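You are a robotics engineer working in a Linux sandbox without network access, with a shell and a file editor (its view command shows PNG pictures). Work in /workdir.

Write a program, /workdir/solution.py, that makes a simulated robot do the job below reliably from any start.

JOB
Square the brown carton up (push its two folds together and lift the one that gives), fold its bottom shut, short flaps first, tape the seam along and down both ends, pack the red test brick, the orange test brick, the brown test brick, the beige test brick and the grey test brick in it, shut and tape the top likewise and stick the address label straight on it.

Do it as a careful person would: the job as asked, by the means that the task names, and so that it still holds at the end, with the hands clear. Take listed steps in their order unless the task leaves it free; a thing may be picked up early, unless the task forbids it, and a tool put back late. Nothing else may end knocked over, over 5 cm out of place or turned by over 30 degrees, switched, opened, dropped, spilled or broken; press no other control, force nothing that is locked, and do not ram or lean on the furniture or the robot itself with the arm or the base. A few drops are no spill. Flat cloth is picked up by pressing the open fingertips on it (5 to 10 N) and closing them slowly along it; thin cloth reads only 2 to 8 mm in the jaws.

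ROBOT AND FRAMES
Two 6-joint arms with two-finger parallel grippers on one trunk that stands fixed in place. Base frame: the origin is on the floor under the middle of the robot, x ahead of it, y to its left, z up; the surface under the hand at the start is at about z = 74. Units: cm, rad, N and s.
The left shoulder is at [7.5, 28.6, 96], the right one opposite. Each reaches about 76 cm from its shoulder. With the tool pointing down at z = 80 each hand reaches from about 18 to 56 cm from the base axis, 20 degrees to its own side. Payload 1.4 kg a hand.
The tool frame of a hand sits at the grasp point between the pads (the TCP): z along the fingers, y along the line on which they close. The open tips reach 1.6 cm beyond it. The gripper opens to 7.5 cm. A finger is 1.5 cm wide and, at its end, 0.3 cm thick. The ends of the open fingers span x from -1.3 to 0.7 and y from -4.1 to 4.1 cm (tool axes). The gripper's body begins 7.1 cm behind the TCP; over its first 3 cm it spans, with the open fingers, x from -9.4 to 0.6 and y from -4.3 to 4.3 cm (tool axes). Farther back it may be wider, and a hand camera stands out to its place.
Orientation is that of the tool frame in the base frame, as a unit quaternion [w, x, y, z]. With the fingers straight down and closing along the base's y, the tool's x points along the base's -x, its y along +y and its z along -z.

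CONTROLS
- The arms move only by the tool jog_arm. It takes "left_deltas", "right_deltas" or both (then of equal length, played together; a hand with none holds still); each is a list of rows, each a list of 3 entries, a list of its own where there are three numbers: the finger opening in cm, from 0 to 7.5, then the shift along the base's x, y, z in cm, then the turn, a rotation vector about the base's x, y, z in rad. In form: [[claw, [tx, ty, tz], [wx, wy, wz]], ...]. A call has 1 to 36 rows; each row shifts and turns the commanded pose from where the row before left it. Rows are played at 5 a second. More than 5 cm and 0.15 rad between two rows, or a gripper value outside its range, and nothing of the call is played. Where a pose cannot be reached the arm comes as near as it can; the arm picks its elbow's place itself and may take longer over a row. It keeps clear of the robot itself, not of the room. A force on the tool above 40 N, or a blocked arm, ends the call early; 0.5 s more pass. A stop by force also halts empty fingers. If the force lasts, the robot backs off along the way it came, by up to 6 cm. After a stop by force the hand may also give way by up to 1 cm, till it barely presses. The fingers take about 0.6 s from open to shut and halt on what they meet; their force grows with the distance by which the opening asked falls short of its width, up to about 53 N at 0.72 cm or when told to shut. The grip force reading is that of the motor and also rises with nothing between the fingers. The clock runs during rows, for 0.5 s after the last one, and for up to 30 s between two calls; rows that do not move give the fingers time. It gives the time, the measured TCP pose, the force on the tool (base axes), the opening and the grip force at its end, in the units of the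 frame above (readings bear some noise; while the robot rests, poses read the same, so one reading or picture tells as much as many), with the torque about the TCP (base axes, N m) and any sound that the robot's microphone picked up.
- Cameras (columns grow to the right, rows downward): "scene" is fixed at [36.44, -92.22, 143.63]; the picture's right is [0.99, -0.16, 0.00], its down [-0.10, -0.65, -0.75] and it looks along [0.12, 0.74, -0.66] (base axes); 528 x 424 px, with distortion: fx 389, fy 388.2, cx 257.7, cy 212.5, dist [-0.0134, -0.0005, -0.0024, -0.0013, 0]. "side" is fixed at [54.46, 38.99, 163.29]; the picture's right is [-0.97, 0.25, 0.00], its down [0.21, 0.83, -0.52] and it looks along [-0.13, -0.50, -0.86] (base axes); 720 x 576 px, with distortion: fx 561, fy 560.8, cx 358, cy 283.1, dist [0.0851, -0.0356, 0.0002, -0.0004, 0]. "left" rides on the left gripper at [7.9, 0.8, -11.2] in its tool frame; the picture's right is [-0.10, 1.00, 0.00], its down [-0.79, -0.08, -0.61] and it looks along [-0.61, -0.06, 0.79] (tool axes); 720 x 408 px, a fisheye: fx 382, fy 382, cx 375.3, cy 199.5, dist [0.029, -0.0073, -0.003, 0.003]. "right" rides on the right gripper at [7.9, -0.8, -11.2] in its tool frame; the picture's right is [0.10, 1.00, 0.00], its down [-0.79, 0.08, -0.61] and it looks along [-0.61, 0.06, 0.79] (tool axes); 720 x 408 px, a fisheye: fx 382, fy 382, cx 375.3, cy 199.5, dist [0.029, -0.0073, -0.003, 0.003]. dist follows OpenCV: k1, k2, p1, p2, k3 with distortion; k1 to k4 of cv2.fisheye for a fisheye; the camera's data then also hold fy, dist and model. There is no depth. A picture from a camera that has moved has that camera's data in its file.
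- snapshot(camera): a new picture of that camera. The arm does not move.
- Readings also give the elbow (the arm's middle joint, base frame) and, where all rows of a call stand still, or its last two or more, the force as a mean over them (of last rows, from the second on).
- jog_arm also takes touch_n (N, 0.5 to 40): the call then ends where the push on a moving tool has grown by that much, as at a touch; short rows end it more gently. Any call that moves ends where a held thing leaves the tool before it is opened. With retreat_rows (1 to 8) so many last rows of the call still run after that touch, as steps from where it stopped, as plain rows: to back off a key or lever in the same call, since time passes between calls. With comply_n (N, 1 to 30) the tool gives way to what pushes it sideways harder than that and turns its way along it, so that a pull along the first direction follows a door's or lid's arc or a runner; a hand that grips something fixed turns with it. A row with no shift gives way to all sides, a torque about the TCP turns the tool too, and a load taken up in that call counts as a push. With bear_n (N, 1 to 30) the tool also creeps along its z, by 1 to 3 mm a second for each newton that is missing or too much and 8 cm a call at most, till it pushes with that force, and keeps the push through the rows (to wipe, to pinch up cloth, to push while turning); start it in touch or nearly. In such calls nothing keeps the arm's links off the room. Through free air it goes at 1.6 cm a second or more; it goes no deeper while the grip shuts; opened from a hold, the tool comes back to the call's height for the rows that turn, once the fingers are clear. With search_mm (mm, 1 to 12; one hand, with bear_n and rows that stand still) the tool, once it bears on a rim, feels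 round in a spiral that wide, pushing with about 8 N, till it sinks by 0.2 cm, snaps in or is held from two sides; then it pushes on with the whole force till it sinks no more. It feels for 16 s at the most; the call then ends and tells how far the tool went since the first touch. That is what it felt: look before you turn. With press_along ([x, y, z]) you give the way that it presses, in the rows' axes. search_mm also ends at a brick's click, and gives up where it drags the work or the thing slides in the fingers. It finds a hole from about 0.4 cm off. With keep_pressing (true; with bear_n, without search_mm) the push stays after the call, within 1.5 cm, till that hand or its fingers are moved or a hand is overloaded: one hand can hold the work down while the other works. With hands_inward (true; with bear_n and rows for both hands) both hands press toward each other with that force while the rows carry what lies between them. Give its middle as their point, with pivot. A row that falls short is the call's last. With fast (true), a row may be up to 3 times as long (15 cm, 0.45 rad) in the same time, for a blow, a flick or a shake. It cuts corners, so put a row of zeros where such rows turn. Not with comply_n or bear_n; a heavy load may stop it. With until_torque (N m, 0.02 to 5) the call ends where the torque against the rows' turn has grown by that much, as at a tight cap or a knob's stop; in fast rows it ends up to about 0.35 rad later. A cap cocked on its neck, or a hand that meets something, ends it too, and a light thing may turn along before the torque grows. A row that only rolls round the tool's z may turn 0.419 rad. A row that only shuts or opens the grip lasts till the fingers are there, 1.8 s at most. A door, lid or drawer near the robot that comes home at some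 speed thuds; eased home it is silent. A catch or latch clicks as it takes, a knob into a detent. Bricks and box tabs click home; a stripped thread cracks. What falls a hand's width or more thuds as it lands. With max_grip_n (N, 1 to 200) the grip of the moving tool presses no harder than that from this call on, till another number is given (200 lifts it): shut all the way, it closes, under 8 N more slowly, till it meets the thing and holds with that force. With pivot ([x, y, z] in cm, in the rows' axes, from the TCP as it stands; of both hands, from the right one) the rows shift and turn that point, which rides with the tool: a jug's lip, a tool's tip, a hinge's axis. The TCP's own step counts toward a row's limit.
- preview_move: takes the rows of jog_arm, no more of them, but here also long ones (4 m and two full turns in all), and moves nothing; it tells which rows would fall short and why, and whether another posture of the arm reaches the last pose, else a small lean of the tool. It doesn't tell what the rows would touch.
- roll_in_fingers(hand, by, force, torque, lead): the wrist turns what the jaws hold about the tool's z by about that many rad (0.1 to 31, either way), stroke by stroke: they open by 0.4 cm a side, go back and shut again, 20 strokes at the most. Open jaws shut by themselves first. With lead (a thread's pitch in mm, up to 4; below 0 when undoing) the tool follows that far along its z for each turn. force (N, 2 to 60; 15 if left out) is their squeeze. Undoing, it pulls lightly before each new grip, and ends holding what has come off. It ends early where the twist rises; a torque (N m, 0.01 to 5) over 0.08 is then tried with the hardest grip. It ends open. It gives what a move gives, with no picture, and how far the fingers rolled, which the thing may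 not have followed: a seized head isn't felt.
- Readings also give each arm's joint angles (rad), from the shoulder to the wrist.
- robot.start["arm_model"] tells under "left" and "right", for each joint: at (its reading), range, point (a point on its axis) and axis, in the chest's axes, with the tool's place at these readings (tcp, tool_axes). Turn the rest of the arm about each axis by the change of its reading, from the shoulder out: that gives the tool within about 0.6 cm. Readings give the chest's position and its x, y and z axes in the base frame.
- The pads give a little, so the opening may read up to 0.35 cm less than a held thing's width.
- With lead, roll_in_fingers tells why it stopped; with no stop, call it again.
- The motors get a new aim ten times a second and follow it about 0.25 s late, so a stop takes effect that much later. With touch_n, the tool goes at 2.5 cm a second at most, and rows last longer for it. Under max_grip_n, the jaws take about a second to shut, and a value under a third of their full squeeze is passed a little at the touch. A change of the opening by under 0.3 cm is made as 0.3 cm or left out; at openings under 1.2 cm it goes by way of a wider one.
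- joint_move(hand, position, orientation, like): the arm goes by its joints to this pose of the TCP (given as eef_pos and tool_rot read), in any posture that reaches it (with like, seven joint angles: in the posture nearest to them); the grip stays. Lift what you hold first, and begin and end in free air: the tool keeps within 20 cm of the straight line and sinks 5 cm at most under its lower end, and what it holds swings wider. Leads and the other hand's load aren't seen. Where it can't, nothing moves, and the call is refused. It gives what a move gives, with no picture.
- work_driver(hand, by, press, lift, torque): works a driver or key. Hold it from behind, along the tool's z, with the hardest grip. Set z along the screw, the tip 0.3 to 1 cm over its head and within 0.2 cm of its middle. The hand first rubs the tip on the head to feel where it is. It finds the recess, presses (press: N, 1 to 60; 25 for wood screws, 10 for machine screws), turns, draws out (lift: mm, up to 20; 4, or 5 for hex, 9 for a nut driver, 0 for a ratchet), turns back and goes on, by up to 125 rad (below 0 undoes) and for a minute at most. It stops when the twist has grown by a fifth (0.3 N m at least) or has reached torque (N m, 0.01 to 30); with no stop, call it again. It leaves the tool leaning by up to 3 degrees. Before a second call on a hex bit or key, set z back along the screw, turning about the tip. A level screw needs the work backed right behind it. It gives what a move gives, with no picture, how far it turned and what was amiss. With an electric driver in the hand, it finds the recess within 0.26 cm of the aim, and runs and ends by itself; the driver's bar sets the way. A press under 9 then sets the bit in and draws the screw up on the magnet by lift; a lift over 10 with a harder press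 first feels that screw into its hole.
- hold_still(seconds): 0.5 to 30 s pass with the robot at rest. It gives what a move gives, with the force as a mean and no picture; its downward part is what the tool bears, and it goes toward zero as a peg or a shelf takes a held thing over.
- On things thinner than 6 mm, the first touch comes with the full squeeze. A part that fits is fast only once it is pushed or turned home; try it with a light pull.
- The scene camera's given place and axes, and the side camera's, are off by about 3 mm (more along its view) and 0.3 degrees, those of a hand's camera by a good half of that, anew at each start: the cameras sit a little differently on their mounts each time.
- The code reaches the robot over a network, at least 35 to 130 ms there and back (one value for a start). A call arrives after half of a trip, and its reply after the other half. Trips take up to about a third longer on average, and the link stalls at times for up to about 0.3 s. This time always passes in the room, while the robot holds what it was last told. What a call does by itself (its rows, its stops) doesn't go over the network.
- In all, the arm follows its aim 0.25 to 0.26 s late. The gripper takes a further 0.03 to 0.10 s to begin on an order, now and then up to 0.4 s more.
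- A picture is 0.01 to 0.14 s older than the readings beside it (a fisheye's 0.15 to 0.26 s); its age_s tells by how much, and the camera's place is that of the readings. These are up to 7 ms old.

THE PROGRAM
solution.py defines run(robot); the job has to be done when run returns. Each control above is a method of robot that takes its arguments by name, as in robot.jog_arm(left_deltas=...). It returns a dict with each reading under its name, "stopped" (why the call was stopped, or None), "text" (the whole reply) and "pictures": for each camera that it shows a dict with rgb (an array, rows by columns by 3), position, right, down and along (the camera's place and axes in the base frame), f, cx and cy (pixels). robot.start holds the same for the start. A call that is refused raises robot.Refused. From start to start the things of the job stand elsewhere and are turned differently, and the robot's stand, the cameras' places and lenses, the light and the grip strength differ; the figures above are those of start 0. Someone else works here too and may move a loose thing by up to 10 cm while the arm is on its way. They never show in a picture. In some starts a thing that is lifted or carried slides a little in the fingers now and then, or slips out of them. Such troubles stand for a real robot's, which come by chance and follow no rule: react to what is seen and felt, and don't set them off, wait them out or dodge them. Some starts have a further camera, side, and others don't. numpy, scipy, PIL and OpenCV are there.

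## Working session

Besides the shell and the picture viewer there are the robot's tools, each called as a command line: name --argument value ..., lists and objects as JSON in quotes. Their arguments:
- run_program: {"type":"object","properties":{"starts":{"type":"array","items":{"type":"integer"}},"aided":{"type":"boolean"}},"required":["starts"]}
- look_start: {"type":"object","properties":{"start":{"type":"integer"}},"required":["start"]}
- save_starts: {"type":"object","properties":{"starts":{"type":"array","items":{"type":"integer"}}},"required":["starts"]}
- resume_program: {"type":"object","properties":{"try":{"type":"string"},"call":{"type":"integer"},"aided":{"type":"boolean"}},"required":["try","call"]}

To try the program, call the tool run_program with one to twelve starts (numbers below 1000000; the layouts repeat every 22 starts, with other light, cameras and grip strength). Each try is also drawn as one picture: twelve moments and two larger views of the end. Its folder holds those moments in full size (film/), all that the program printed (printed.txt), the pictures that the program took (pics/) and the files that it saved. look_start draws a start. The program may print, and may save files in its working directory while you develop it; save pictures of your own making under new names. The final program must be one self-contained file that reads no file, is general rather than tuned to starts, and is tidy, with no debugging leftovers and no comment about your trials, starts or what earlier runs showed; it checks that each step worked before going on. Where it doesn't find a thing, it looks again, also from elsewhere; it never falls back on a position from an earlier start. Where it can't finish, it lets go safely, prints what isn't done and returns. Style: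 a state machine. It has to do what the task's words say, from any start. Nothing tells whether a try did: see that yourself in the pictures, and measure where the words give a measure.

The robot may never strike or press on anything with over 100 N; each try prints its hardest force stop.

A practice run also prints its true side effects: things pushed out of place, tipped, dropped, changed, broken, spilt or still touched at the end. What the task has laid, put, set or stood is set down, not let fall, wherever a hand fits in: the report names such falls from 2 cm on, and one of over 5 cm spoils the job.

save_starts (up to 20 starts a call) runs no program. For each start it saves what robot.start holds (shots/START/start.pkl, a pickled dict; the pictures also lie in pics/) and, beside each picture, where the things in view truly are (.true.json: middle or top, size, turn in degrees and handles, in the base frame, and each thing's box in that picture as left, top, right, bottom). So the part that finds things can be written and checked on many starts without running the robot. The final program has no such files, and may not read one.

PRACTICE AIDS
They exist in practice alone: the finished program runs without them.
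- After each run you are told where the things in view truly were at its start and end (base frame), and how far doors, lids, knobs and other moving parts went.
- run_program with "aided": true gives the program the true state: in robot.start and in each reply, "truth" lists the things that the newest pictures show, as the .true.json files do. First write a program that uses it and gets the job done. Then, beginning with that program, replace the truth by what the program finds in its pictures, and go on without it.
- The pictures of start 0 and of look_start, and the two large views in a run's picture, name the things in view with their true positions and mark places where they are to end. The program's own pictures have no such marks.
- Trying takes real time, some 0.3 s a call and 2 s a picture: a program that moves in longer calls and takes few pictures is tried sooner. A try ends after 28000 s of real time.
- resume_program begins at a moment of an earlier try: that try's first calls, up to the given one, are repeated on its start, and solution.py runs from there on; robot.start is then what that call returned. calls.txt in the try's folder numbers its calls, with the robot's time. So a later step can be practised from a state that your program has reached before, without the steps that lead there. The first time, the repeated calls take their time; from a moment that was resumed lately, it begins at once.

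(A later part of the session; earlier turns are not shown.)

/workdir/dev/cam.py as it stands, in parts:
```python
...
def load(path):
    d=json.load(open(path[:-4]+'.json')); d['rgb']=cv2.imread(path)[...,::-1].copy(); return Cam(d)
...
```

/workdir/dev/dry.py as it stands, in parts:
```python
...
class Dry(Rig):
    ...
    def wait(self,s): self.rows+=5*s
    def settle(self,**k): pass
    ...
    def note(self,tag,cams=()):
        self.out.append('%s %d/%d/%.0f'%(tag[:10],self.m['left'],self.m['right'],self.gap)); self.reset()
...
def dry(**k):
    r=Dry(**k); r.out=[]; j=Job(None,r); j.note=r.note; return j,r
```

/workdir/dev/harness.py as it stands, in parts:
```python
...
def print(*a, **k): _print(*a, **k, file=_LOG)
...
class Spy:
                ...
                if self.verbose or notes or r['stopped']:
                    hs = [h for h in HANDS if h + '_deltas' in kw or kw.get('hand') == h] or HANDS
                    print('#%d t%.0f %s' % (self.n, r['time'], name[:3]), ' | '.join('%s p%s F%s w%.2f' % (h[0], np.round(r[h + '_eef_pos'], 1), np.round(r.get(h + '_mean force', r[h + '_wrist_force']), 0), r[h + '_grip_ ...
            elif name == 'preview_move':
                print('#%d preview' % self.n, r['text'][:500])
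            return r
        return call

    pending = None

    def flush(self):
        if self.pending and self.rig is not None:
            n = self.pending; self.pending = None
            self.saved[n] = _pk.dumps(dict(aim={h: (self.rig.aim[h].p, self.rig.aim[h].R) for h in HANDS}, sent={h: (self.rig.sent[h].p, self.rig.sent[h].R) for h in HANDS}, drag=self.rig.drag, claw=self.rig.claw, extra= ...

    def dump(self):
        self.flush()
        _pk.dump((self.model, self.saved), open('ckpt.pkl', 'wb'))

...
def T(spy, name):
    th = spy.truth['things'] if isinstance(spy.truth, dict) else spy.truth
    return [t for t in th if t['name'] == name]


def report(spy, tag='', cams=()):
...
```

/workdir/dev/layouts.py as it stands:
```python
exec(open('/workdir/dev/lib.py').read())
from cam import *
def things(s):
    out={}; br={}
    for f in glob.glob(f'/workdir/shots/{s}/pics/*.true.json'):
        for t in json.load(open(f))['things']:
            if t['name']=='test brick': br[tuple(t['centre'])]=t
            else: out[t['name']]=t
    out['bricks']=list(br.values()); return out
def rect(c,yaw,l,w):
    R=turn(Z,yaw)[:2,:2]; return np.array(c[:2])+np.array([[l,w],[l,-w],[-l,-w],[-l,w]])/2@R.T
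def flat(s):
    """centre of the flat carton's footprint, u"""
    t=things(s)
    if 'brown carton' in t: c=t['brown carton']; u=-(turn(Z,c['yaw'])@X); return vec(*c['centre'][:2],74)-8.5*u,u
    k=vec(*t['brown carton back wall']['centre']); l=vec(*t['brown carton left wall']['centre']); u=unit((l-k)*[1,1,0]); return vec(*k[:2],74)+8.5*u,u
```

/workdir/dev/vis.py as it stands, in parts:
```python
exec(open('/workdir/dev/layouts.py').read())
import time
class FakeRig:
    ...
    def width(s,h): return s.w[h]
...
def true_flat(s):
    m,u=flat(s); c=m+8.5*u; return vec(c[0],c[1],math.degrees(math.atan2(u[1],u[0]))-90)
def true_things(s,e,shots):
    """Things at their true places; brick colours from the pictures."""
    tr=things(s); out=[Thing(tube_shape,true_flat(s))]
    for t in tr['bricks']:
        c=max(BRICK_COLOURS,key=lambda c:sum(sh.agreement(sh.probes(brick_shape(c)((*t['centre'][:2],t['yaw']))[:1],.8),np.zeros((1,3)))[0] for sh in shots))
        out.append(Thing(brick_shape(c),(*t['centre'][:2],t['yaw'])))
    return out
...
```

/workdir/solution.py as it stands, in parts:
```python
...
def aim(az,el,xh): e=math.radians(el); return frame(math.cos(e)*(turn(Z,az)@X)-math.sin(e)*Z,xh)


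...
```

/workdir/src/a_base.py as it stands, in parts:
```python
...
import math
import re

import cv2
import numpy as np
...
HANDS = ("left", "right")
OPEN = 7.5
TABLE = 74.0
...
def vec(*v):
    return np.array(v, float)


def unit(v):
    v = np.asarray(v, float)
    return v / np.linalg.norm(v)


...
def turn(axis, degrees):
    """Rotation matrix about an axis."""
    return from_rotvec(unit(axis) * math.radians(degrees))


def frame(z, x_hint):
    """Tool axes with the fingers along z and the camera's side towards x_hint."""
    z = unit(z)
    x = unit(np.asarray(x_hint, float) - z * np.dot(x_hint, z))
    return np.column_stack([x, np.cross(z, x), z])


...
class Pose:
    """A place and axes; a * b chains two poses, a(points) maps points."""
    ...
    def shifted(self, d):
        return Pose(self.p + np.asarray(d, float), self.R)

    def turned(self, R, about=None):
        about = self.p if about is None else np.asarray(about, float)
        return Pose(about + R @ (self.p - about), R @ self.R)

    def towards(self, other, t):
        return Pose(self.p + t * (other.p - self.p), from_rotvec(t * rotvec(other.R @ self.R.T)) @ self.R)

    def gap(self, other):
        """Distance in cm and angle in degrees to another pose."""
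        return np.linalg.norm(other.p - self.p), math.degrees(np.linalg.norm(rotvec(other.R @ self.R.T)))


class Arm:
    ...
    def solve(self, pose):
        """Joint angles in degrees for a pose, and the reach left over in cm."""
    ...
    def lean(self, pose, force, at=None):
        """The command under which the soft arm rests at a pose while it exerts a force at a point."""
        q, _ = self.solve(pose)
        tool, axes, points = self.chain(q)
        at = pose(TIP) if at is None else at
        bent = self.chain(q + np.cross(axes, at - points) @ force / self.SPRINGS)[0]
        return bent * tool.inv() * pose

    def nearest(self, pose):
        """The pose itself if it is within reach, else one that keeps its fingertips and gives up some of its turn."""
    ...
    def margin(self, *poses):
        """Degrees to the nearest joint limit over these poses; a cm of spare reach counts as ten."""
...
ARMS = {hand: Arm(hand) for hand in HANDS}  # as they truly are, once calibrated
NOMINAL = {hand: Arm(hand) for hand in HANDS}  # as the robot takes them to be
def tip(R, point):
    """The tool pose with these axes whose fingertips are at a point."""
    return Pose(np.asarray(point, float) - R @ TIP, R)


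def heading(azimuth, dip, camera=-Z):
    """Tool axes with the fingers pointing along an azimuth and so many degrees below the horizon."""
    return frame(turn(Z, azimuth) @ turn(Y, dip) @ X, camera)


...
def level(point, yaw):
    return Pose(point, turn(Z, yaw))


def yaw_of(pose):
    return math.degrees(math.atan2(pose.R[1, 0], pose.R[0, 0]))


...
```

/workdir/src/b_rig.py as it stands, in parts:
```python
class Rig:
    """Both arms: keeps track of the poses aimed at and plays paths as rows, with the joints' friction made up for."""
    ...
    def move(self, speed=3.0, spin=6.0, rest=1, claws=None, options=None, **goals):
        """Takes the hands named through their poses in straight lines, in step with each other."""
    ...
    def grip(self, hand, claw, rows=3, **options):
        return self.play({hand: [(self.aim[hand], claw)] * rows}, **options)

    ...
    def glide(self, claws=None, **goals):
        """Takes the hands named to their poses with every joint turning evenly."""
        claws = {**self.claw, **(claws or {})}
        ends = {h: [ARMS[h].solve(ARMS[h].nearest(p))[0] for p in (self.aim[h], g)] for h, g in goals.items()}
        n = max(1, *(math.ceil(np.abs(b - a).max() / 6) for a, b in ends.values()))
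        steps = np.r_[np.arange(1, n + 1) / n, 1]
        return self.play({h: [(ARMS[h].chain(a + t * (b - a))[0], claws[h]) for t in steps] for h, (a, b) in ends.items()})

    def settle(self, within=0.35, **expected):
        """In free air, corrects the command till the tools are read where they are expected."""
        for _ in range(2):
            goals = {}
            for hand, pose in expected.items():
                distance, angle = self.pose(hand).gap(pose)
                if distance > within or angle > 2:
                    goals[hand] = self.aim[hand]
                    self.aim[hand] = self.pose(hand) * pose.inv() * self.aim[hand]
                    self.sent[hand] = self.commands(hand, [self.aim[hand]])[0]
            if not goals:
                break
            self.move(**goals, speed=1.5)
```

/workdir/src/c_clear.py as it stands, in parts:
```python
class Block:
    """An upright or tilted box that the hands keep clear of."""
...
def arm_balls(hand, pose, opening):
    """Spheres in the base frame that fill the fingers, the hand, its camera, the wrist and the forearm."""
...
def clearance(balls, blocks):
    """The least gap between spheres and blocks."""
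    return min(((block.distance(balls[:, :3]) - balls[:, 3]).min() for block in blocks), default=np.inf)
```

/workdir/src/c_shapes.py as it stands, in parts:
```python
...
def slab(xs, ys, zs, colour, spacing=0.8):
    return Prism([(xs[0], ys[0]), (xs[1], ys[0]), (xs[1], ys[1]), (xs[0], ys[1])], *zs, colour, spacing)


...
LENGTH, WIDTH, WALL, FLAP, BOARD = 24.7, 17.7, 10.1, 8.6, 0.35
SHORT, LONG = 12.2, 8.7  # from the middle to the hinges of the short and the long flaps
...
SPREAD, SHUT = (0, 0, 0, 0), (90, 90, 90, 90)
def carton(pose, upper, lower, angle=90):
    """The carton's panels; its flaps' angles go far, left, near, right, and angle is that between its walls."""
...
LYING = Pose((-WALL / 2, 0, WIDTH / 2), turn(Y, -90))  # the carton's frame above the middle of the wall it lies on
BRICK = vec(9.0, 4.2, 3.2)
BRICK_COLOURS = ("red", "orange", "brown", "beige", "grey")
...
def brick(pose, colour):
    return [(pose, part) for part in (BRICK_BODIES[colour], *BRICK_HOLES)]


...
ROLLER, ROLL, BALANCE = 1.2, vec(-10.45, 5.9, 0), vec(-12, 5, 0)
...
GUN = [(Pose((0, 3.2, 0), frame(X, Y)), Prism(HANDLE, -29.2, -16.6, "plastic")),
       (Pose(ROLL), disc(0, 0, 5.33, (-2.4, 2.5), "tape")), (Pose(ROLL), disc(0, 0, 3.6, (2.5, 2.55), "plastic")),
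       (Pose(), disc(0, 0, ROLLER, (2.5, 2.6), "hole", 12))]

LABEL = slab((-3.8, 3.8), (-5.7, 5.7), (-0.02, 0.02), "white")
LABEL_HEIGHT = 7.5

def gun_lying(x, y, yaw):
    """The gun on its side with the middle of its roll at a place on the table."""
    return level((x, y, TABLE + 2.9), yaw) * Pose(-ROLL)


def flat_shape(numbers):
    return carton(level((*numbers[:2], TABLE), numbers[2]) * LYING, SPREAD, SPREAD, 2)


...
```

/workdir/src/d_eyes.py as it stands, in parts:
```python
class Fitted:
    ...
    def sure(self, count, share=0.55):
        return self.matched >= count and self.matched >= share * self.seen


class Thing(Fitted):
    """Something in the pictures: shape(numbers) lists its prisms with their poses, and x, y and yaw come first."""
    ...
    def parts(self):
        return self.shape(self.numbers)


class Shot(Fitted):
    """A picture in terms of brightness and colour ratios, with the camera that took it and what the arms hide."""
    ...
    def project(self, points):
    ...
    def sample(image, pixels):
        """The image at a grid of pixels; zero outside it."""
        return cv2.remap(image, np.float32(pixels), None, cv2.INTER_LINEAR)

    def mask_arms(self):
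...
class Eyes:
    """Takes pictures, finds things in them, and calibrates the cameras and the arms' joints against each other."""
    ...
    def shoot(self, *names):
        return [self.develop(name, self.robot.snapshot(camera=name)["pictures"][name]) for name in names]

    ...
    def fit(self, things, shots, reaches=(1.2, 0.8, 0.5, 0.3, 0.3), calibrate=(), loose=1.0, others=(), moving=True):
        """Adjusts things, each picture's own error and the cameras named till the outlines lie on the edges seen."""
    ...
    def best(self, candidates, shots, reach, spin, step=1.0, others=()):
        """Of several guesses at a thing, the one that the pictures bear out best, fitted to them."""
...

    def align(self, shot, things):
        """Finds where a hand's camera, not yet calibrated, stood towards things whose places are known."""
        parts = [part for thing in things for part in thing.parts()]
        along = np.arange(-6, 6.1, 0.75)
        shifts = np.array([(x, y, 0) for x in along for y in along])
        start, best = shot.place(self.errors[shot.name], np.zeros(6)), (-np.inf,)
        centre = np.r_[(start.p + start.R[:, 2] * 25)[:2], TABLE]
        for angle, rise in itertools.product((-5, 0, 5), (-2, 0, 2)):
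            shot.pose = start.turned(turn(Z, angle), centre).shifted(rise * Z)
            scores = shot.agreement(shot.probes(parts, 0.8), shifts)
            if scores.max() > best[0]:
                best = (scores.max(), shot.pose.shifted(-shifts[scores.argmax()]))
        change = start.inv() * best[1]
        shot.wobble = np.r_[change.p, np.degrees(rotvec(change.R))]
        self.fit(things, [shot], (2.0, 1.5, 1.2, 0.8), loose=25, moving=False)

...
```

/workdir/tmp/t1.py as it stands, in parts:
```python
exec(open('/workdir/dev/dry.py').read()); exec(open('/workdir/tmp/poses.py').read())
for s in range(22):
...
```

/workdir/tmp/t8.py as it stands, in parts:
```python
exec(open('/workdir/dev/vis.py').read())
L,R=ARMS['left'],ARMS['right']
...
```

```bash
cd /workdir
cp -r src tmp/src_ctx6; cp src/e_job.py tmp/old_job.py
python3 - <<'E'
p='/workdir/src/c_shapes.py'; s=open(p).read()
i=s.index("def flat_shape")
s=s[:i]+'''def on_table(numbers, height=0.0):
    return level((*numbers[:2], TABLE + height), numbers[2])


def flat_shape(numbers):
    return carton(on_table(numbers) * LYING, SPREAD, SPREAD, 2)


def tube_shape(numbers):
    """The carton lying with both ends open; the fourth number is the angle between its walls."""
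    return carton(on_table(numbers) * LYING, SPREAD, SPREAD, numbers[3])


def brick_shape(colour, numbers):
    return brick(on_table(numbers, BRICK[2] / 2), colour)


def gun_shape(numbers):
    return [(gun_lying(*numbers) * pose, part) for pose, part in GUN]


def label_shape(numbers):
    return [(on_table(numbers, LABEL_HEIGHT), LABEL)]
'''
s=s.replace("LABEL = slab((-3.8, 3.8), (-5.7, 5.7), (-0.02, 0.02), \"white\")","LABEL = slab((-5.7, 5.7), (-3.8, 3.8), (-0.02, 0.02), \"white\")")
s=s.replace("LABEL_HEIGHT = 7.5","LABEL_HEIGHT, FEEDER = 7.5, vec(11.8, 12, 7.5)")
open(p,'w').write(s)
p='/workdir/src/a_base.py'; s=open(p).read()
s=s.replace("import re\n","import re\nfrom functools import partial\n"); open(p,'w').write(s)
p='/workdir/src/d_eyes.py'; s=open(p).read()
s=s.replace('''    def align(self''','''    def refind(self, thing, shots, count, others=(), wide=12):
        """Fits a thing to new pictures, near where it was or else farther off. Tells whether it was found."""
        before, fits = thing.numbers.copy(), []
        for reach, spin, step in ((1.5, 6, 0.75), (wide, 5 * wide, 1.0)):
            thing.numbers = before.copy()
            self.best([thing], shots, reach, spin, step, others)
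            if thing.sure(count, 0.75):
                return True
            if thing.sure(count):
                fits.append((thing.matched, thing.numbers))
        thing.numbers = max(fits, key=lambda fit: fit[0])[1] if fits else before
        return bool(fits)

    def align(self''')
open(p,'w').write(s)
E
cat > src/e_job.py <<'E'


class Setback(Exception):
    """A step did not work out; the state named, or else the same one, is to be tried next."""

    def __init__(self, reason, state=None):
        super().__init__(reason)
        self.state = state


def other(hand):
    return HANDS[hand == "left"]


def body_points(parts):
    """Spheres of no size along the edges of a thing's parts."""
    points = np.vstack([pose(prism.points[::2]) for pose, prism in parts])
    return np.c_[points, np.zeros(len(points))]


VIEWS = (  # poses of the left and the right hand from which their cameras cover the table
    (Pose((33, 24, 100), heading(-5, 72)), Pose((33, -52, 100), heading(-15, 75))),
    (Pose((42, 28, 98), frame((0.2, -0.2, -1), Y)), Pose((44, -28, 98), frame((0.25, 0, -1), Y))),
    (Pose((42, 6, 98), frame((0.3, 0, -1), (-0.5, -1, 0))), Pose((38, -44, 97), heading(55, 62))),
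    (Pose((40, 10, 97), heading(-72, 52)), Pose((28, -36, 97), heading(10, 52))),
)


class Bench:
    """What is known about the things on the table, and the ways of finding them."""

    def __init__(self, robot):
        self.robot, self.rig = robot, Rig(robot)
        self.eyes = Eyes(robot, self.rig)
        self.carton = self.gun = self.label = None
        self.bricks = {}

    def find_bricks(self, shots):
        for colour in BRICK_COLOURS:
            if colour not in self.bricks:
                spots = self.eyes.spots(colour, shots, (22, 78, -25, 52), TABLE + 2.5, 4, 3)
                guesses = [Thing(partial(brick_shape, colour), (*spot, 0)) for spot in spots]
                found = self.eyes.best(guesses, shots, 3, 90, 0.75, self.carton.parts())
                if found and found.sure(20 * math.sqrt(len(shots))):
                    self.bricks[colour] = found

    def find_gun(self, shots, spin=60):
        spots = self.eyes.spots("plastic", shots, (28, 85, -92, -20), TABLE + 5.5, 5, 3)
        found = self.eyes.best([Thing(gun_shape, (*spot, 15)) for spot in spots], shots, 2.25, spin, 0.75, self.carton.parts())
        return found if found and found.sure(40) else None

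    def find_label(self, shots):
        spots = self.eyes.spots("white", shots, (46, 76, -15, 35), TABLE + LABEL_HEIGHT, 6, 4)
        found = self.eyes.best([Thing(label_shape, (*spot, 0)) for spot in spots], shots, 3, 50, 0.75)
        return found if found and found.sure(60, 0.7) else None

    def survey(self):
        """Looks at the table from several sides, finds everything and calibrates the arms on it."""
        rig, eyes = self.rig, self.eyes
        shots = [eyes.develop(name, picture) for name, picture in rig.last.get("pictures", {}).items() if name in eyes.errors]
        self.bricks = {}
        for left, right in VIEWS:
            lower = -2.0 * self.tries * Z
            rig.glide(left=left.shifted(lower), right=right.shifted(lower))
            rig.wait(0.5)
            shots += eyes.shoot("scene", *HANDS)
        fixed = [shot for shot in shots if shot.name not in HANDS]
        self.carton = eyes.best([Thing(flat_shape, (45, -17, 10))], fixed[-2:], 21, 32, 1.5)
        if not self.carton.sure(60):
            raise Setback("the carton was not found")
        self.find_bricks(fixed[:4])
        self.gun = self.find_gun(fixed[-2:])
        if not eyes.calibrate([t for t in (self.carton, self.gun, *self.bricks.values()) if t], shots):
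            raise Setback("the hands' cameras could not be matched with the table")
        self.bricks = {colour: thing for colour, thing in self.bricks.items() if thing.sure(150, 0.65)}
        self.find_bricks(shots)
        self.gun = self.gun if self.gun and self.gun.sure(150) else self.find_gun(shots)
        self.label = self.find_label(shots)
        if not self.gun or not self.label or len(self.bricks) < len(BRICK_COLOURS):
            raise Setback("not everything was found")
        self.gun_home = self.gun.numbers.copy()

    def obstacles(self, *but):
        """Blocks for the bricks on the table and the label feeder."""
        blocks = [Block(on_table(t.numbers, BRICK[2] / 2), BRICK) for colour, t in self.bricks.items() if colour not in but]
        return blocks + [Block(on_table(self.label.numbers, FEEDER[2] / 2) * Pose(2.6 * X), FEEDER)]

    def look(self, thing, *cameras, count=40, others=()):
        """Fits a thing to new pictures from the cameras named, and if they don't show it, from all cameras."""
        shots = self.eyes.shoot(*cameras)
        if self.eyes.refind(thing, shots, count, others):
            return True
        shots += self.eyes.shoot(*(name for name in self.eyes.errors if name not in cameras))
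        return self.eyes.refind(thing, shots, count, others)

    def approach(self, hand, thing, hover, claw, others=()):
        """Takes a hand to its pose by a thing, hover(), and follows the thing if it is seen to lie elsewhere."""
        for _ in range(4):
            pose = hover()
            self.rig.glide(claws={hand: claw}, **{hand: pose})
            self.rig.settle(**{hand: pose})
            if not self.look(thing, hand, others=others):
                return False
            distance, angle = pose.gap(hover())
            if distance < 1.5 and angle < 8:
                return True
        return False
E
cat > src/f_gun.py <<'E'


GUN_WEIGHT = 5.0
WORK = Pose((-19.3, 3.2, -0.4), frame(turn(Y, -15) @ -Z, X))  # the grip for taping, with the camera towards the roller
CARRY = [Pose((-20.3, 3.2, -0.4), frame(turn(Y, -tilt) @ -Z, -X)) for tilt in (20, 30, 42)]  # grips for moving the gun
PARKING = ((43, -60, 30), (41, -66, 20), (48, -72, 0), (48, -78, -10))  # the first two suit both kinds of grip


class Gun(Bench):
    """Picking the tape gun up and laying it down, always with the right hand."""

    def with_gun(self, gun):
        """The command under which the hand carries the gun at a pose."""
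        return ARMS["right"].lean(gun * self.gun_grip, GUN_WEIGHT * Z, gun(BALANCE))

    def holds_gun(self):
        return 1.6 < self.rig.width("right") < 3.4 and self.rig.claw["right"] == 0

    def reach(self, grip, *places):
        """The least margin of the arm's joints for a grip on the gun lying at these places."""
        return ARMS["right"].margin(*((gun_lying(*place) * grip).shifted(rise * Z) for place in places for rise in (0, 7)))

    def take_gun(self, grip, rise=3.0):
        rig = self.rig

        def hold():
            return gun_lying(*self.gun.numbers) * grip

        if not self.approach("right", self.gun, lambda: hold().shifted(7 * Z), 6):
            raise Setback("the tape gun was not where it had been", "seek_gun")
        rig.move(right=[hold().shifted(3.5 * Z), hold()], speed=1.5, rest=2)
        rig.grip("right", 0)
        self.gun_grip, lying = grip, gun_lying(*self.gun.numbers)
        if self.holds_gun():
            rig.move(right=[self.with_gun(lying), self.with_gun(lying.shifted(rise * Z))], speed=1)
        self.check_gun()

    def check_gun(self):
        if not self.holds_gun():
            self.rig.grip("right", 6)
            self.rig.move(right=self.rig.aim["right"].shifted(8 * Z))
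            raise Setback("the tape gun is not in the hand", "seek_gun")

    def lay_gun(self, place):
        rig, lying = self.rig, gun_lying(*place)
        rig.glide(right=self.with_gun(lying.shifted(3 * Z)))
        self.check_gun()
        rig.settle(right=lying.shifted(3 * Z) * self.gun_grip)
        rig.move(right=[self.with_gun(lying.shifted(0.3 * Z)), lying * self.gun_grip], speed=0.7, rest=2)
        rig.grip("right", 6)
        rig.move(right=rig.aim["right"].shifted(7 * Z), speed=2, rest=2)
        self.gun.numbers = vec(*place)
        if not self.look(self.gun, "right"):
            raise Setback("the tape gun is not where it was laid", "seek_gun")

    def move_gun(self, place):
        self.take_gun(max(CARRY, key=lambda grip: min(self.reach(grip, self.gun.numbers, place), 20)))
        self.lay_gun(place)
E
cat > src/g_square.py <<'E'


class Squaring(Gun):
    """From the flat carton to one that stands square and bottom up at the work place."""

    def squaring_place(self):
        """Where the carton can be folded over to the left without meeting anything."""
        for y in np.arange(-23, -40, -1.0):
            folded = [body_points(tube_shape((43, y, 0, angle))) for angle in (135, 160)]
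            if clearance(np.vstack(folded), self.obstacles()) > 1.3:
                break
        return vec(43, y, 0)

    def clear_gun(self):
        """Moves the gun out of the way of the carton and the hands."""
        room = Block(on_table(self.squaring_place()) * Pose(-12 * Y), (29, 48, 40))
        lying = Block(on_table(self.carton.numbers) * Pose(-8.5 * Y), (28, 43, 40))
        self.move_gun(next((p for p in PARKING if clearance(body_points(gun_shape(p)), [room, lying]) > 0.5), PARKING[-1]))

    def slide_carton(self):
        """Slides the flat carton to its place under the open fingertips of the right hand."""
        rig, goal = self.rig, self.squaring_place()
        tool = tip(heading(0, 62), (0, -8.5, 1.0))
        if not self.approach("right", self.carton, lambda: on_table(self.carton.numbers, 9) * tool, OPEN):
            raise Setback("the carton was not where it had been")
        start, end = on_table(self.carton.numbers), on_table(goal)
        routes = [[start, start.shifted(start.R @ vec(back, -right, 0)).turned(turn(Z, 0.3 * (goal[2] - yaw_of(start)))), end]
                  for back in (0, -4) for right in (3, 7)]

        def room(route):
            steps = [a.towards(b, t) for a, b in zip(route, route[1:]) for t in (0.4, 0.7, 1)]
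            points = np.vstack([body_points(flat_shape((*s.p[:2], yaw_of(s)))) for s in steps])
            return min(clearance(points, self.obstacles()), clearance(body_points(self.gun.parts()), [Block(s * Pose(-8.5 * Y), (27.3, 41.4, 20)) for s in steps]), 2)

        route = max(routes, key=room)
        self.note("route %.1f" % room(route))
        arm = ARMS["right"]
        rig.move(right=[(start * tool).shifted(2 * Z), arm.lean(start * tool, -8 * Z)], speed=1.2, rest=2)
        rig.move(right=[arm.lean(b * tool, 2.5 * unit(b(tool.p) - a(tool.p)) - 8 * Z) for a, b in zip(route, route[1:])],
                 speed=1.2, spin=2.5, rest=2)
        rig.move(right=[rig.pose("right").shifted(-0.5 * Z), (end * tool).shifted(12 * Z)], speed=2, rest=2)
        self.carton.numbers = goal.copy()
        if not self.look(self.carton, "right", "scene"):
            raise Setback("the carton was not seen after sliding it")
        off = self.carton.numbers - goal
        if np.hypot(*off[:2]) > 2.5 or off[1] > 1.2 or abs(off[2]) > 6:
            raise Setback("the carton did not slide to its place")
        self.carton = Thing(tube_shape, (*self.carton.numbers, 2), (40,))

    def square(self):
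        """Pushes the two folds together, lifts the right one and folds the tube past square so that it stays open."""
        rig, left, right = self.rig, ARMS["left"], ARMS["right"]
        opened = self.carton.numbers[3]

        def stop(gap, height, push=0.0, down=0.0):
            place = on_table(self.carton.numbers)
            R = turn(X, -35) @ turn(Y, -15) @ frame(-Z, -X)
            return left.lean(place * tip(R, (0, 12.3 + gap, height)), place.R @ vec(0, -push, -down))

        def hook(angle, push=0.0, down=0.0, gap=0.0, rise=0.0):
            place = on_table(self.carton.numbers)
            R = turn(X, 14) @ turn(Y, -17) @ frame(-Z, -X)
            point = vec(0, -12.2 - gap, rise) + 17 * (turn(X, -angle) @ -Y)
            point[2] = max(point[2] - 0.85, rise)
            return right.lean(place * tip(R, point + OPEN / 2 * R[:, 1]), place.R @ vec(0, push, -down), place(point))

        for _ in range(3):
            ready = {"left": stop(3 + opened / 20, 9), "right": hook(opened, gap=2, rise=8)}
            rig.glide(claws={"left": OPEN, "right": OPEN}, **ready)
            rig.settle(**ready)
            if not self.look(self.carton, *HANDS, count=60):
                raise Setback("the carton was not where it had been")
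            if ready["right"].gap(hook(opened, gap=2, rise=8))[0] < 2:
                break
        rig.move(left=[stop(2, 3), stop(1.2, 0, down=6)], right=[hook(opened, gap=2, rise=2), hook(opened, gap=1.5, down=6 * (opened < 8))],
                 claws={"left": 0}, speed=1, rest=2)
        self.note("down")
        steps = [(0, 6, 3, 0), (0, 14, 1, 0), (0, 24, -2, 1.5), (12, 24, -2, 0), (20, 18, -2, 0), (30, 10, -2, 0), (45, 6, 0, 0),
                 (60, 5, 0, 0), (70, 5, 2, 0), (80, 4, 6, 0), (95, 4, 10, 0)]
        for angle, push, down, rise in [step for step in steps if step[0] > opened - 8]:
            rig.move(left=stop(0, 0, push, 6), right=hook(angle, push, down, rise=rise), speed=0.8, rest=2)
            self.note("th %d" % angle)
        rig.move(left=[stop(3, 1), stop(12, 12), Pose((38, 14, 98), heading(-70, 45))], claws={"left": OPEN})
        rig.move(right=[hook(a, 2, down) for a, down in ((110, 8), (125, 7), (140, 6), (150, 6), (self.over_fold, 6))], speed=1, rest=4)
        self.note("over")
        rig.move(right=[hook(a) for a in (140, 120, 105, 90, 80)] + [hook(80, gap=2, rise=6)], speed=1.5, rest=5)
        self.carton.numbers[3] = self.carton.expected[3] = 90
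        if not self.look(self.carton, "left", "scene", count=60):
            self.carton.numbers[3] = self.carton.expected[3] = 2
            self.look(self.carton, "left", "scene", count=60)
        self.note("rest %s" % self.carton.numbers)
        if self.carton.numbers[3] < 85:
            self.over_fold += 4 * (self.carton.numbers[3] > 60)
            raise Setback("the carton does not stay square")
E
cat > src/z_job.py <<'E'


class Job(Squaring):
    over_fold = 156
    tries = 0
E
cat > dev/common.py <<'E'


def freeze(o):
    if isinstance(o, Pose): return ('@pose', o.p.copy(), o.R.copy())
    if isinstance(o, Thing): return ('@thing', freeze(o.shape), o.numbers.copy(), o.spread.copy(), o.expected.copy())
    if isinstance(o, partial): return ('@partial', freeze(o.func), freeze(list(o.args)))
    if callable(o): return ('@f', o.__name__)
    if isinstance(o, dict): return {k: freeze(v) for k, v in o.items()}
    if isinstance(o, list): return [freeze(v) for v in o]
    return o


def thaw(o):
    if isinstance(o, tuple) and o and isinstance(o[0], str):
        if o[0] == '@pose': return Pose(o[1], o[2])
        if o[0] == '@thing': t = Thing(thaw(o[1]), o[2]); t.spread, t.expected = o[3], o[4]; return t
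        if o[0] == '@partial': return partial(thaw(o[1]), *thaw(o[2]))
        if o[0] == '@f': return globals()[o[1]]
    if isinstance(o, dict): return {k: thaw(v) for k, v in o.items()}
    if isinstance(o, list): return [thaw(v) for v in o]
    return o


def make_job(spy, rig):
    spy.verbose = False
    job = Job.__new__(Job); job.robot, job.rig = spy, rig; job.eyes = eyes = Eyes.__new__(Eyes); eyes.robot, eyes.rig = spy, rig
    if 'job' in spy.extra:
        job.__dict__.update(thaw(spy.extra['job'])); eyes.fixed, eyes.errors, eyes.tints = spy.extra['eyes']
        for h in HANDS: ARMS[h].calibrate(spy.extra['arms'][h])
    else:
        Job.__init__(job, spy); job.rig = job.eyes.rig = rig; eyes = job.eyes; eyes.fixed = ['scene']; eyes.errors.pop('side', None); spy.extra['arms'] = {h: np.zeros(9) for h in HANDS}
    cal = rig.calibrate
    def calibrate(h, e): spy.extra['arms'][h] = np.array(e); cal(h, e); print('   cal', h, np.round(e, 1))
    rig.calibrate = calibrate
    def snap(): spy.extra['job'] = freeze({k: v for k, v in job.__dict__.items() if k not in ('robot', 'rig', 'eyes', 'note', 'look')}); spy.extra['eyes'] = (eyes.fixed, eyes.errors, eyes.tints)
    spy.snap = snap
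    job.note = lambda tag, cams=(): report(spy, '#%d %s' % (spy.n, tag), cams)
    develop = eyes.develop
    def dev(name, pic):
        shot = develop(name, pic); shot.n = spy.n; return shot
    eyes.develop = dev
    refind = eyes.refind
    def ref(thing, shots, *a, **k):
        b = thing.numbers.copy(); ok = refind(thing, shots, *a, **k)
        print('   look', [(s.n, s.name) for s in shots], getattr(thing.shape, 'args', None) or thing.shape.__name__, ok, '%d/%d' % (thing.matched, thing.seen), thing.numbers.round(1), 'moved', (thing.numbers - b).round(1)[:3]); return ok
    eyes.refind = ref
    return job


def steps(spy, job, *names):
    for n in names:
        for job.tries in range(3):
            print('== %s from #%d t%.0f' % (n, spy.n, job.rig.last['time']))
            try:
                getattr(job, n)(); break
            except Setback as e:
                print('   SETBACK', e, e.state)
                if e.state or job.tries == 2: return False
    print('== done #%d' % spy.n); return True


def show(spy, name):
    for t in T(spy, name): print('   ', {k: v for k, v in t.items() if k not in ('box',)})
E
python3 - <<'E'
p='/workdir/dev/harness.py'; s=open(p).read()
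s=s.replace("            n = self.pending; self.pending = None\n","            n = self.pending; self.pending = None; self.snap()\n").replace("    pending = None\n","    pending = None\n    snap = staticmethod(lambda: None)\n")
open(p,'w').write(s)
p='/workdir/dev/vis.py'; s=open(p).read()
import re
s=re.sub(r"def (tube_shape|brick_shape|label_shape)\(.*\n","",s).replace("Thing(tube_shape,true_flat","Thing(flat_shape,true_flat").replace("brick_shape(c)((","brick_shape(c,(").replace("Thing(brick_shape(c),","Thing(partial(brick_shape,c),")
s+='''
def dry_job(s,**k):
    j,r=dry(**k); t=things(s); l=t['address label']
    j.carton=Thing(flat_shape,true_flat(s)); j.gun=Thing(gun_shape,pickle.load(open('/workdir/tmp/guns.pkl','rb'))[s]); j.gun_home=j.gun.numbers.copy(); j.label=Thing(label_shape,(*l['centre'][:2],l['yaw']+90))
    j.bricks={c:Thing(partial(brick_shape,c),(*b['centre'][:2],b['yaw'])) for c,b in zip(BRICK_COLOURS,t['bricks'])}
    j.look=lambda *a,**k: True; j.holds_gun=lambda: True; return j,r
'''
s=s.replace("exec(open('/workdir/dev/layouts.py').read())","exec(open('/workdir/dev/layouts.py').read()); exec(open('/workdir/dev/dry.py').read().split('\\n',1)[1])")
open(p,'w').write(s)
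p='/workdir/dev/dry.py'; s=open(p).read()
s=s.replace("j=Job(None,r);","j=Job.__new__(Job); j.rig=r;")
open(p,'w').write(s)
E
cat > tmp/t10.py <<'E'
exec(open('/workdir/dev/vis.py').read())
for s in range(22):
    j,r=dry_job(s,left=VIEWS[-1][0],right=VIEWS[-1][1]); n=j.note; j.note=lambda t,c=(): n(t) if not t.startswith('th') else None
    P=j.squaring_place(); j.clear_gun(); j.note('gun'); j.slide_carton(); j.note('slid'); j.square()
    print(s,P[1],j.gun.numbers,' '.join(r.out))
E
python3 tmp/t10.py
```

```text
0 -39.0 [ 48. -78. -10.] gun 99/-60/38 route 2.0 99/33/38 slid 99/55/38 down 3/-11/22 over -6/-12/9 rest [ 43. 99/1/39
1 -23.0 [ 41. -66.  20.] gun 99/22/38 route 2.0 99/23/19 slid 99/42/19 down 46/36/32 over 48/29/10 rest [ 43. 99/21/24
2 -24.0 [ 41. -66.  20.] gun 99/22/38 route 2.0 99/24/28 slid 99/35/29 down 46/34/32 over 48/27/10 rest [ 43. 99/20/25
3 -28.0 [ 48. -72.   0.] gun 99/43/39 route 2.0 99/49/31 slid 99/44/31 down 46/28/29 over 48/19/9 rest [ 43. 99/17/29
4 -23.0 [ 41. -66.  20.] gun 99/22/38 route 2.0 99/23/22 slid 99/42/23 down 46/36/32 over 48/29/10 rest [ 43. 99/21/24
5 -37.0 [ 48. -78. -10.] gun 99/11/39 route 2.0 99/33/37 slid 99/52/37 down 19/2/23 over 7/-3/9 rest [ 43. 99/5/38
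6 -31.0 [ 48. -78. -10.] gun 99/24/38 route 2.0 99/32/33 slid 99/46/33 down 46/22/27 over 48/13/9 rest [ 43. 99/14/32
7 -23.0 [ 41. -66.  20.] gun 99/22/38 route 2.0 99/23/23 slid 99/42/23 down 46/36/32 over 48/29/10 rest [ 43. 99/21/24
8 -23.0 [ 41. -66.  20.] gun 99/22/38 route 2.0 99/23/22 slid 99/42/23 down 46/36/32 over 48/29/10 rest [ 43. 99/21/24
9 -26.0 [ 48. -72.   0.] gun 99/43/39 route 2.0 99/49/25 slid 99/43/25 down 46/31/30 over 48/23/10 rest [ 43. 99/19/27
10 -23.0 [ 41. -66.  20.] gun 99/22/38 route 2.0 99/24/23 slid 99/42/23 down 46/36/32 over 48/29/10 rest [ 43. 99/21/24
11 -23.0 [ 41. -66.  20.] gun 99/4/38 route 2.0 99/28/28 slid 99/42/28 down 46/36/32 over 48/29/10 rest [ 43. 99/21/24
12 -34.0 [ 48. -78. -10.] gun 99/29/39 route 2.0 99/33/34 slid 99/33/34 down 42/14/25 over 27/5/9 rest [ 43. 99/10/35
13 -25.0 [ 48. -72.   0.] gun 99/-6/38 route 2.0 99/49/27 slid 99/43/27 down 46/33/31 over 48/25/10 rest [ 43. 99/20/26
14 -23.0 [ 41. -66.  20.] gun 99/22/38 route 2.0 99/24/24 slid 99/42/25 down 46/36/32 over 48/29/10 rest [ 43. 99/21/24
15 -28.0 [ 48. -72.   0.] gun 99/42/39 route 2.0 99/38/27 slid 99/29/27 down 46/28/29 over 48/19/9 rest [ 43. 99/17/29
16 -36.0 [ 48. -78. -10.] gun 99/29/39 route 2.0 99/34/34 slid 99/52/34 down 27/2/24 over 14/0/9 rest [ 43. 99/7/37
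17 -23.0 [ 41. -66.  20.] gun 99/24/38 route 2.0 99/26/25 slid 99/42/25 down 46/36/32 over 48/29/10 rest [ 43. 99/21/24
18 -23.0 [ 41. -66.  20.] gun 99/22/38 route 2.0 99/24/24 slid 99/42/25 down 46/36/32 over 48/29/10 rest [ 43. 99/21/24
19 -27.0 [ 48. -72.   0.] gun 99/-6/38 route 2.0 99/49/34 slid 99/43/34 down 46/30/30 over 48/21/9 rest [ 43. 99/18/28
20 -23.0 [ 41. -66.  20.] gun 99/22/38 route 2.0 99/24/17 slid 99/42/17 down 46/36/32 over 48/29/10 rest [ 43. 99/21/24
21 -23.0 [ 41. -66.  20.] gun 99/22/38 route 2.0 99/23/19 slid 99/42/19 down 46/36/32 over 48/29/10 rest [ 43. 99/21/24
```

```bash
cd /workdir && python3 - <<'E'
p='/workdir/src/g_square.py'; s=open(p).read()
i=s.index("        for y in np.arange(-23"); j=s.index("    def clear_gun")
s=s[:i]+'''        for y, x in itertools.product(range(-23, -40, -1), (43, 40)):
            folded = [body_points(tube_shape((x, y, 0, angle))) for angle in (135, 157)]
            if clearance(np.vstack(folded), self.obstacles()) > 0.9:
                break
        return vec(x, y, 0)

    def work_place(self):
        """Where the carton stands while it is folded, taped and packed."""
        for y in range(-26, -38, -1):
            if clearance(body_points(carton(level((44.5, y, TABLE + WALL), SEAM), SPREAD, SHUT)), self.obstacles()) > 4.5:
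                break
        return vec(44.5, y, SEAM)

'''+s[j:]
s=s.replace("class Squaring(Gun):","SEAM = 28  # the carton's turn at the work place, at which both hands reach all along its seam\n\n\nclass Squaring(Gun):")
s+='''
    def tip_up(self, depth, bend):
        """Pinches the upper flap of the lying carton and stands the carton on its far end at the work place.

        depth is how far that end lies from the middle of the walls; the flap ends bent in by bend degrees."""
        rig, landing = self.rig, on_table(self.work_place()) * Pose((2 - WIDTH / 2, 0, 0))

        def path(side, skew):
            start, poses = on_table(self.carton.numbers) * Pose(depth * X), []
            for part, angle, bent, lift in ((0, 0, -15, 0), (0.25, 20, -10, 2), (0.65, 40, -8, 2.5), (1, 55, -7, 2), (1, 57, -5, -0.7),
                                            (1, 68, 0.1 * bend, -0.7), (1, 80, 0.6 * bend, -0.7), (1, 90, bend, -0.7)):
                walls = start.towards(landing, part).shifted(lift * Z) * Pose(R=turn(Y, angle)) * Pose((-depth, 0, WIDTH / 2))
                flap = walls * Pose((-WALL / 2, 0, LONG), turn(Y, -bent))
                poses.append(flap * Pose((-6.8, 0, 0), turn(Z, skew) @ frame(X, side * Y)))
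            return [poses[0] * Pose(-5 * Z), *poses, poses[-1] * Pose(-5 * Z)]

        way = max(itertools.product((1, -1), range(-45, 46, 15)),
                  key=lambda way: min(ARMS["right"].margin(*path(*way)), 14) - abs(way[1]) / 20)
        self.note("way %d %d" % way)
        if not self.approach("right", self.carton, lambda: path(*way)[0].shifted(5 * Z), OPEN, cameras=("left", "scene")):
            raise Setback("the carton was not where it had been")
        ahead, grip, *swing, out = path(*way)
        rig.move(right=[ahead.shifted(-1.4 * Z), grip.shifted(-1.4 * Z)], speed=1.5)
        rig.move(right=grip.shifted(-0.5 * Z), speed=0.7, claws={"right": 0}, rest=3)
        self.note("pinched %.2f" % rig.width("right"))
        if rig.width("right") < 0.12:
            rig.move(right=ahead, claws={"right": OPEN})
            raise Setback("the flap is not in the fingers")
        rig.move(right=swing, speed=1.2, spin=4, rest=2)
        self.note("stood")
        rig.grip("right", 5)
        rig.move(right=out.turned(turn(landing.R[:, 1], -15)), speed=2)
        rig.move(right=VIEW_CARTON["right"], claws={"right": OPEN})

    def stand_up(self):
        self.tip_up(WALL / 2 + FLAP, 16)
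        self.carton = Thing(partial(standing_shape, False), (*self.work_place(), 90, *SPREAD), (8, 15, 15, 15, 15))
        self.inspect()

    def inspect(self):
        """Finds the standing carton's place and its flaps' angles."""
        self.rig.glide(claws={"left": OPEN, "right": OPEN}, **VIEW_CARTON)
        self.rig.wait(0.5)
        if not self.look(self.carton, "scene", *HANDS, count=100):
            raise Setback("the carton does not stand at the work place", "seek_carton")
        self.note("inspected")
'''
s=s.replace("class Squaring(Gun):",'''VIEW_CARTON = {"left": Pose((36, 6, 104), heading(-75, 35)), "right": Pose((29, -47, 106), heading(48, 42))}


class Squaring(Gun):''').replace("seam\n\n\nVIEW","seam\nVIEW")
open(p,'w').write(s)
p='/workdir/src/c_shapes.py'; s=open(p).read()
s=s.replace("def brick_shape",'''def rim(taped, numbers):
    """The frame of the standing carton, which rests on its taped bottom or else on the edges of its open flaps."""
    return on_table(numbers, WALL + (BOARD if taped else FLAP))


def standing_shape(taped, numbers):
    """After the place and the angle between the walls come the angles of the upper flaps."""
    return carton(rim(taped, numbers) * Pose((0, 8.5 * math.cos(math.radians(numbers[3])), 0)), numbers[4:], SHUT if taped else SPREAD, numbers[3])


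def brick_shape''')
open(p,'w').write(s)
p='/workdir/src/e_job.py'; s=open(p).read()
s=s.replace("claw, others=()):","claw, cameras=None, others=()):").replace("self.look(thing, hand, others=others)","self.look(thing, *(cameras or [hand]), others=others)")
open(p,'w').write(s)
p='/workdir/src/b_rig.py'; s=open(p).read()
s=s.replace("        for _ in range(2):\n            goals = {}","        expected = {hand: ARMS[hand].nearest(pose) for hand, pose in expected.items()}\n        for _ in range(2):\n            goals = {}")
open(p,'w').write(s)
E
cat > tmp/t10.py <<'E'
exec(open('/workdir/dev/vis.py').read())
print([ARMS[h].margin(VIEW_CARTON[h]) for h in HANDS])
for s in (0,2,3,5,6,12,13,16):
    j,r=dry_job(s,left=VIEWS[-1][0],right=VIEWS[-1][1]); n=j.note; j.note=lambda t,c=(): n(t) if not t.startswith('th') else None
    r.width=lambda h:1
    P=j.squaring_place(); j.clear_gun(); j.note('gun'); j.slide_carton(); j.square(); j.stand_up()
    print(s,P[:2],j.work_place()[1],j.gun.numbers,' '.join(r.out))
E
python3 tmp/t10.py
```

```text
[np.float64(49.87014657055295), np.float64(-15.143936162470936)]
0 [ 40. -30.] -26.0 [ 48. -72.   0.] gun 99/-60/38 route 2.0 99/49/38 down 46/28/26 over 48/17/9 rest [ 40. 99/17/31 way -1 -45 99/99/99 pinched 1. 99/3/18 stood 99/9/18 inspected 49/-15/15
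2 [ 43. -23.] -26.0 [ 41. -66.  20.] gun 99/22/38 route 2.0 99/24/28 down 46/35/29 over 48/29/10 rest [ 43. 99/21/24 way -1 -30 99/99/99 pinched 1. 99/11/13 stood 99/13/16 inspected 49/-15/20
3 [ 43. -25.] -26.0 [ 48. -72.   0.] gun 99/43/39 route 2.0 99/49/31 down 46/33/31 over 48/25/10 rest [ 43. 99/20/26 way -1 -30 99/99/99 pinched 1. 99/11/14 stood 99/15/19 inspected 49/-15/20
5 [ 43. -34.] -32.0 [ 48. -78. -10.] gun 99/11/39 route 2.0 99/33/37 down 42/14/25 over 27/5/9 rest [ 43. 99/10/35 way -1 -45 99/99/99 pinched 1. 99/8/19 stood 99/12/24 inspected 49/-15/21
6 [ 43. -28.] -26.0 [ 48. -72.   0.] gun 99/24/38 route 2.0 99/49/33 down 46/28/29 over 48/19/9 rest [ 43. 99/17/29 way -1 -30 99/99/99 pinched 1. 99/10/16 stood 99/12/21 inspected 49/-15/20
12 [ 43. -33.] -26.0 [ 48. -78. -10.] gun 99/29/39 route 2.0 99/33/34 down 46/17/26 over 34/8/9 rest [ 43. 99/11/34 way -1 -45 99/99/99 pinched 1. 99/8/19 stood 99/13/18 inspected 49/-15/15
13 [ 43. -23.] -26.0 [ 41. -66.  20.] gun 99/-6/38 route 2.0 99/28/27 down 46/36/27 over 48/29/10 rest [ 43. 99/21/24 way -1 -30 99/99/99 pinched 1. 99/11/13 stood 99/13/16 inspected 49/-15/20
16 [ 40. -34.] -26.0 [ 48. -78. -10.] gun 99/29/39 route 2.0 99/34/34 down 46/19/23 over 45/8/9 rest [ 40. 99/12/34 way -1 -45 99/99/99 pinched 1. 99/7/20 stood 99/11/18 inspected 49/-15/15
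```

```bash
cd /workdir && cat >> dev/vis.py <<'E'
_P=None
def fake_shot(hand,poses,w=7.5):
    global _P
    if _P is None: _P=pickle.load(open('/workdir/shots/4/start.pkl','rb'))['pictures']
    rig=FakeRig({h:NOMINAL[h].solve(poses[h])[0] for h in HANDS},{h:w for h in HANDS}); p=dict(_P[hand])
    if hand in HANDS:
        s=1 if hand=='left' else -1; C=poses[hand]*Pose((7.9,.8*s,-11.2),np.column_stack([(-.1*s,1,0),(-.79,-.08*s,-.61),(-.61,-.06*s,.79)]))
        p.update(position=C.p,right=C.R[:,0],down=C.R[:,1],along=C.R[:,2])
    x=Shot(hand,p,rig); x.pose=x.given; x.mask_arms(); return x
def visible(shot,parts):
    P=np.vstack([a(b.points) for a,b in parts]); return (shot.sample(shot.free,shot.project(P)[None])>.9).mean()
E
cat > tmp/t11.py <<'E'
exec(open('/workdir/dev/vis.py').read())
parts=standing_shape(False,(44.5,-26,28,90,0,0,0,0)); blk=[Block(level((44.5,-26,88),28),(17.7,24.7,27.4))]
res=[]
for x,y,z,az,dip in itertools.product((26,32,38,44),(-45,-52,-58),(98,104,108),(30,50,70),(35,45,55)):
    P=Pose((x,y,z),heading(az,dip)); m=ARMS['right'].margin(P)
    if m>14 and clearance(arm_balls('right',P,7.5),blk)>5:
        ps={'left':VIEW_CARTON['left'],'right':P}; res.append((round(visible(fake_shot('right',ps),parts),2),round(visible(fake_shot('scene',ps),parts),2),x,y,z,az,dip,round(m)))
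print(sorted(res,key=lambda r:-r[0]-r[1])[:8]); print(visible(fake_shot('left',ps),parts))
E
python3 tmp/t11.py
```

```text
[(np.float64(0.89), np.float64(1.0), 32, -52, 98, 30, 45, 21), (np.float64(0.87), np.float64(1.0), 32, -52, 98, 30, 55, 20), (np.float64(0.86), np.float64(1.0), 32, -52, 98, 30, 35, 21), (np.float64(0.86), np.float64(1.0), 38, -52, 98, 30, 55, 23), (np.float64(0.85), np.float64(1.0), 32, -45, 98, 30, 45, 30), (np.float64(0.85), np.float64(1.0), 32, -45, 98, 30, 55, 27), (np.float64(0.85), np.float64(1.0), 38, -52, 98, 30, 45, 27), (np.float64(0.84), np.float64(1.0), 26, -45, 98, 30, 45, 19)]
0.6861263736263736
```

```bash
cd /workdir && sed -i 's/"left": Pose((36, 6, 104), heading(-75, 35)), "right": Pose((29, -47, 106), heading(48, 42))/"left": Pose((37, 4, 103), heading(-75, 42)), "right": Pose((32, -48, 99), heading(30, 46))/' src/g_square.py && dev/x <<'E'
def experiment(spy, rig):
    job=make_job(spy,rig)
    steps(spy,job,'survey','clear_gun','slide_carton','square','stand_up')
E
```

```text
built e51
```

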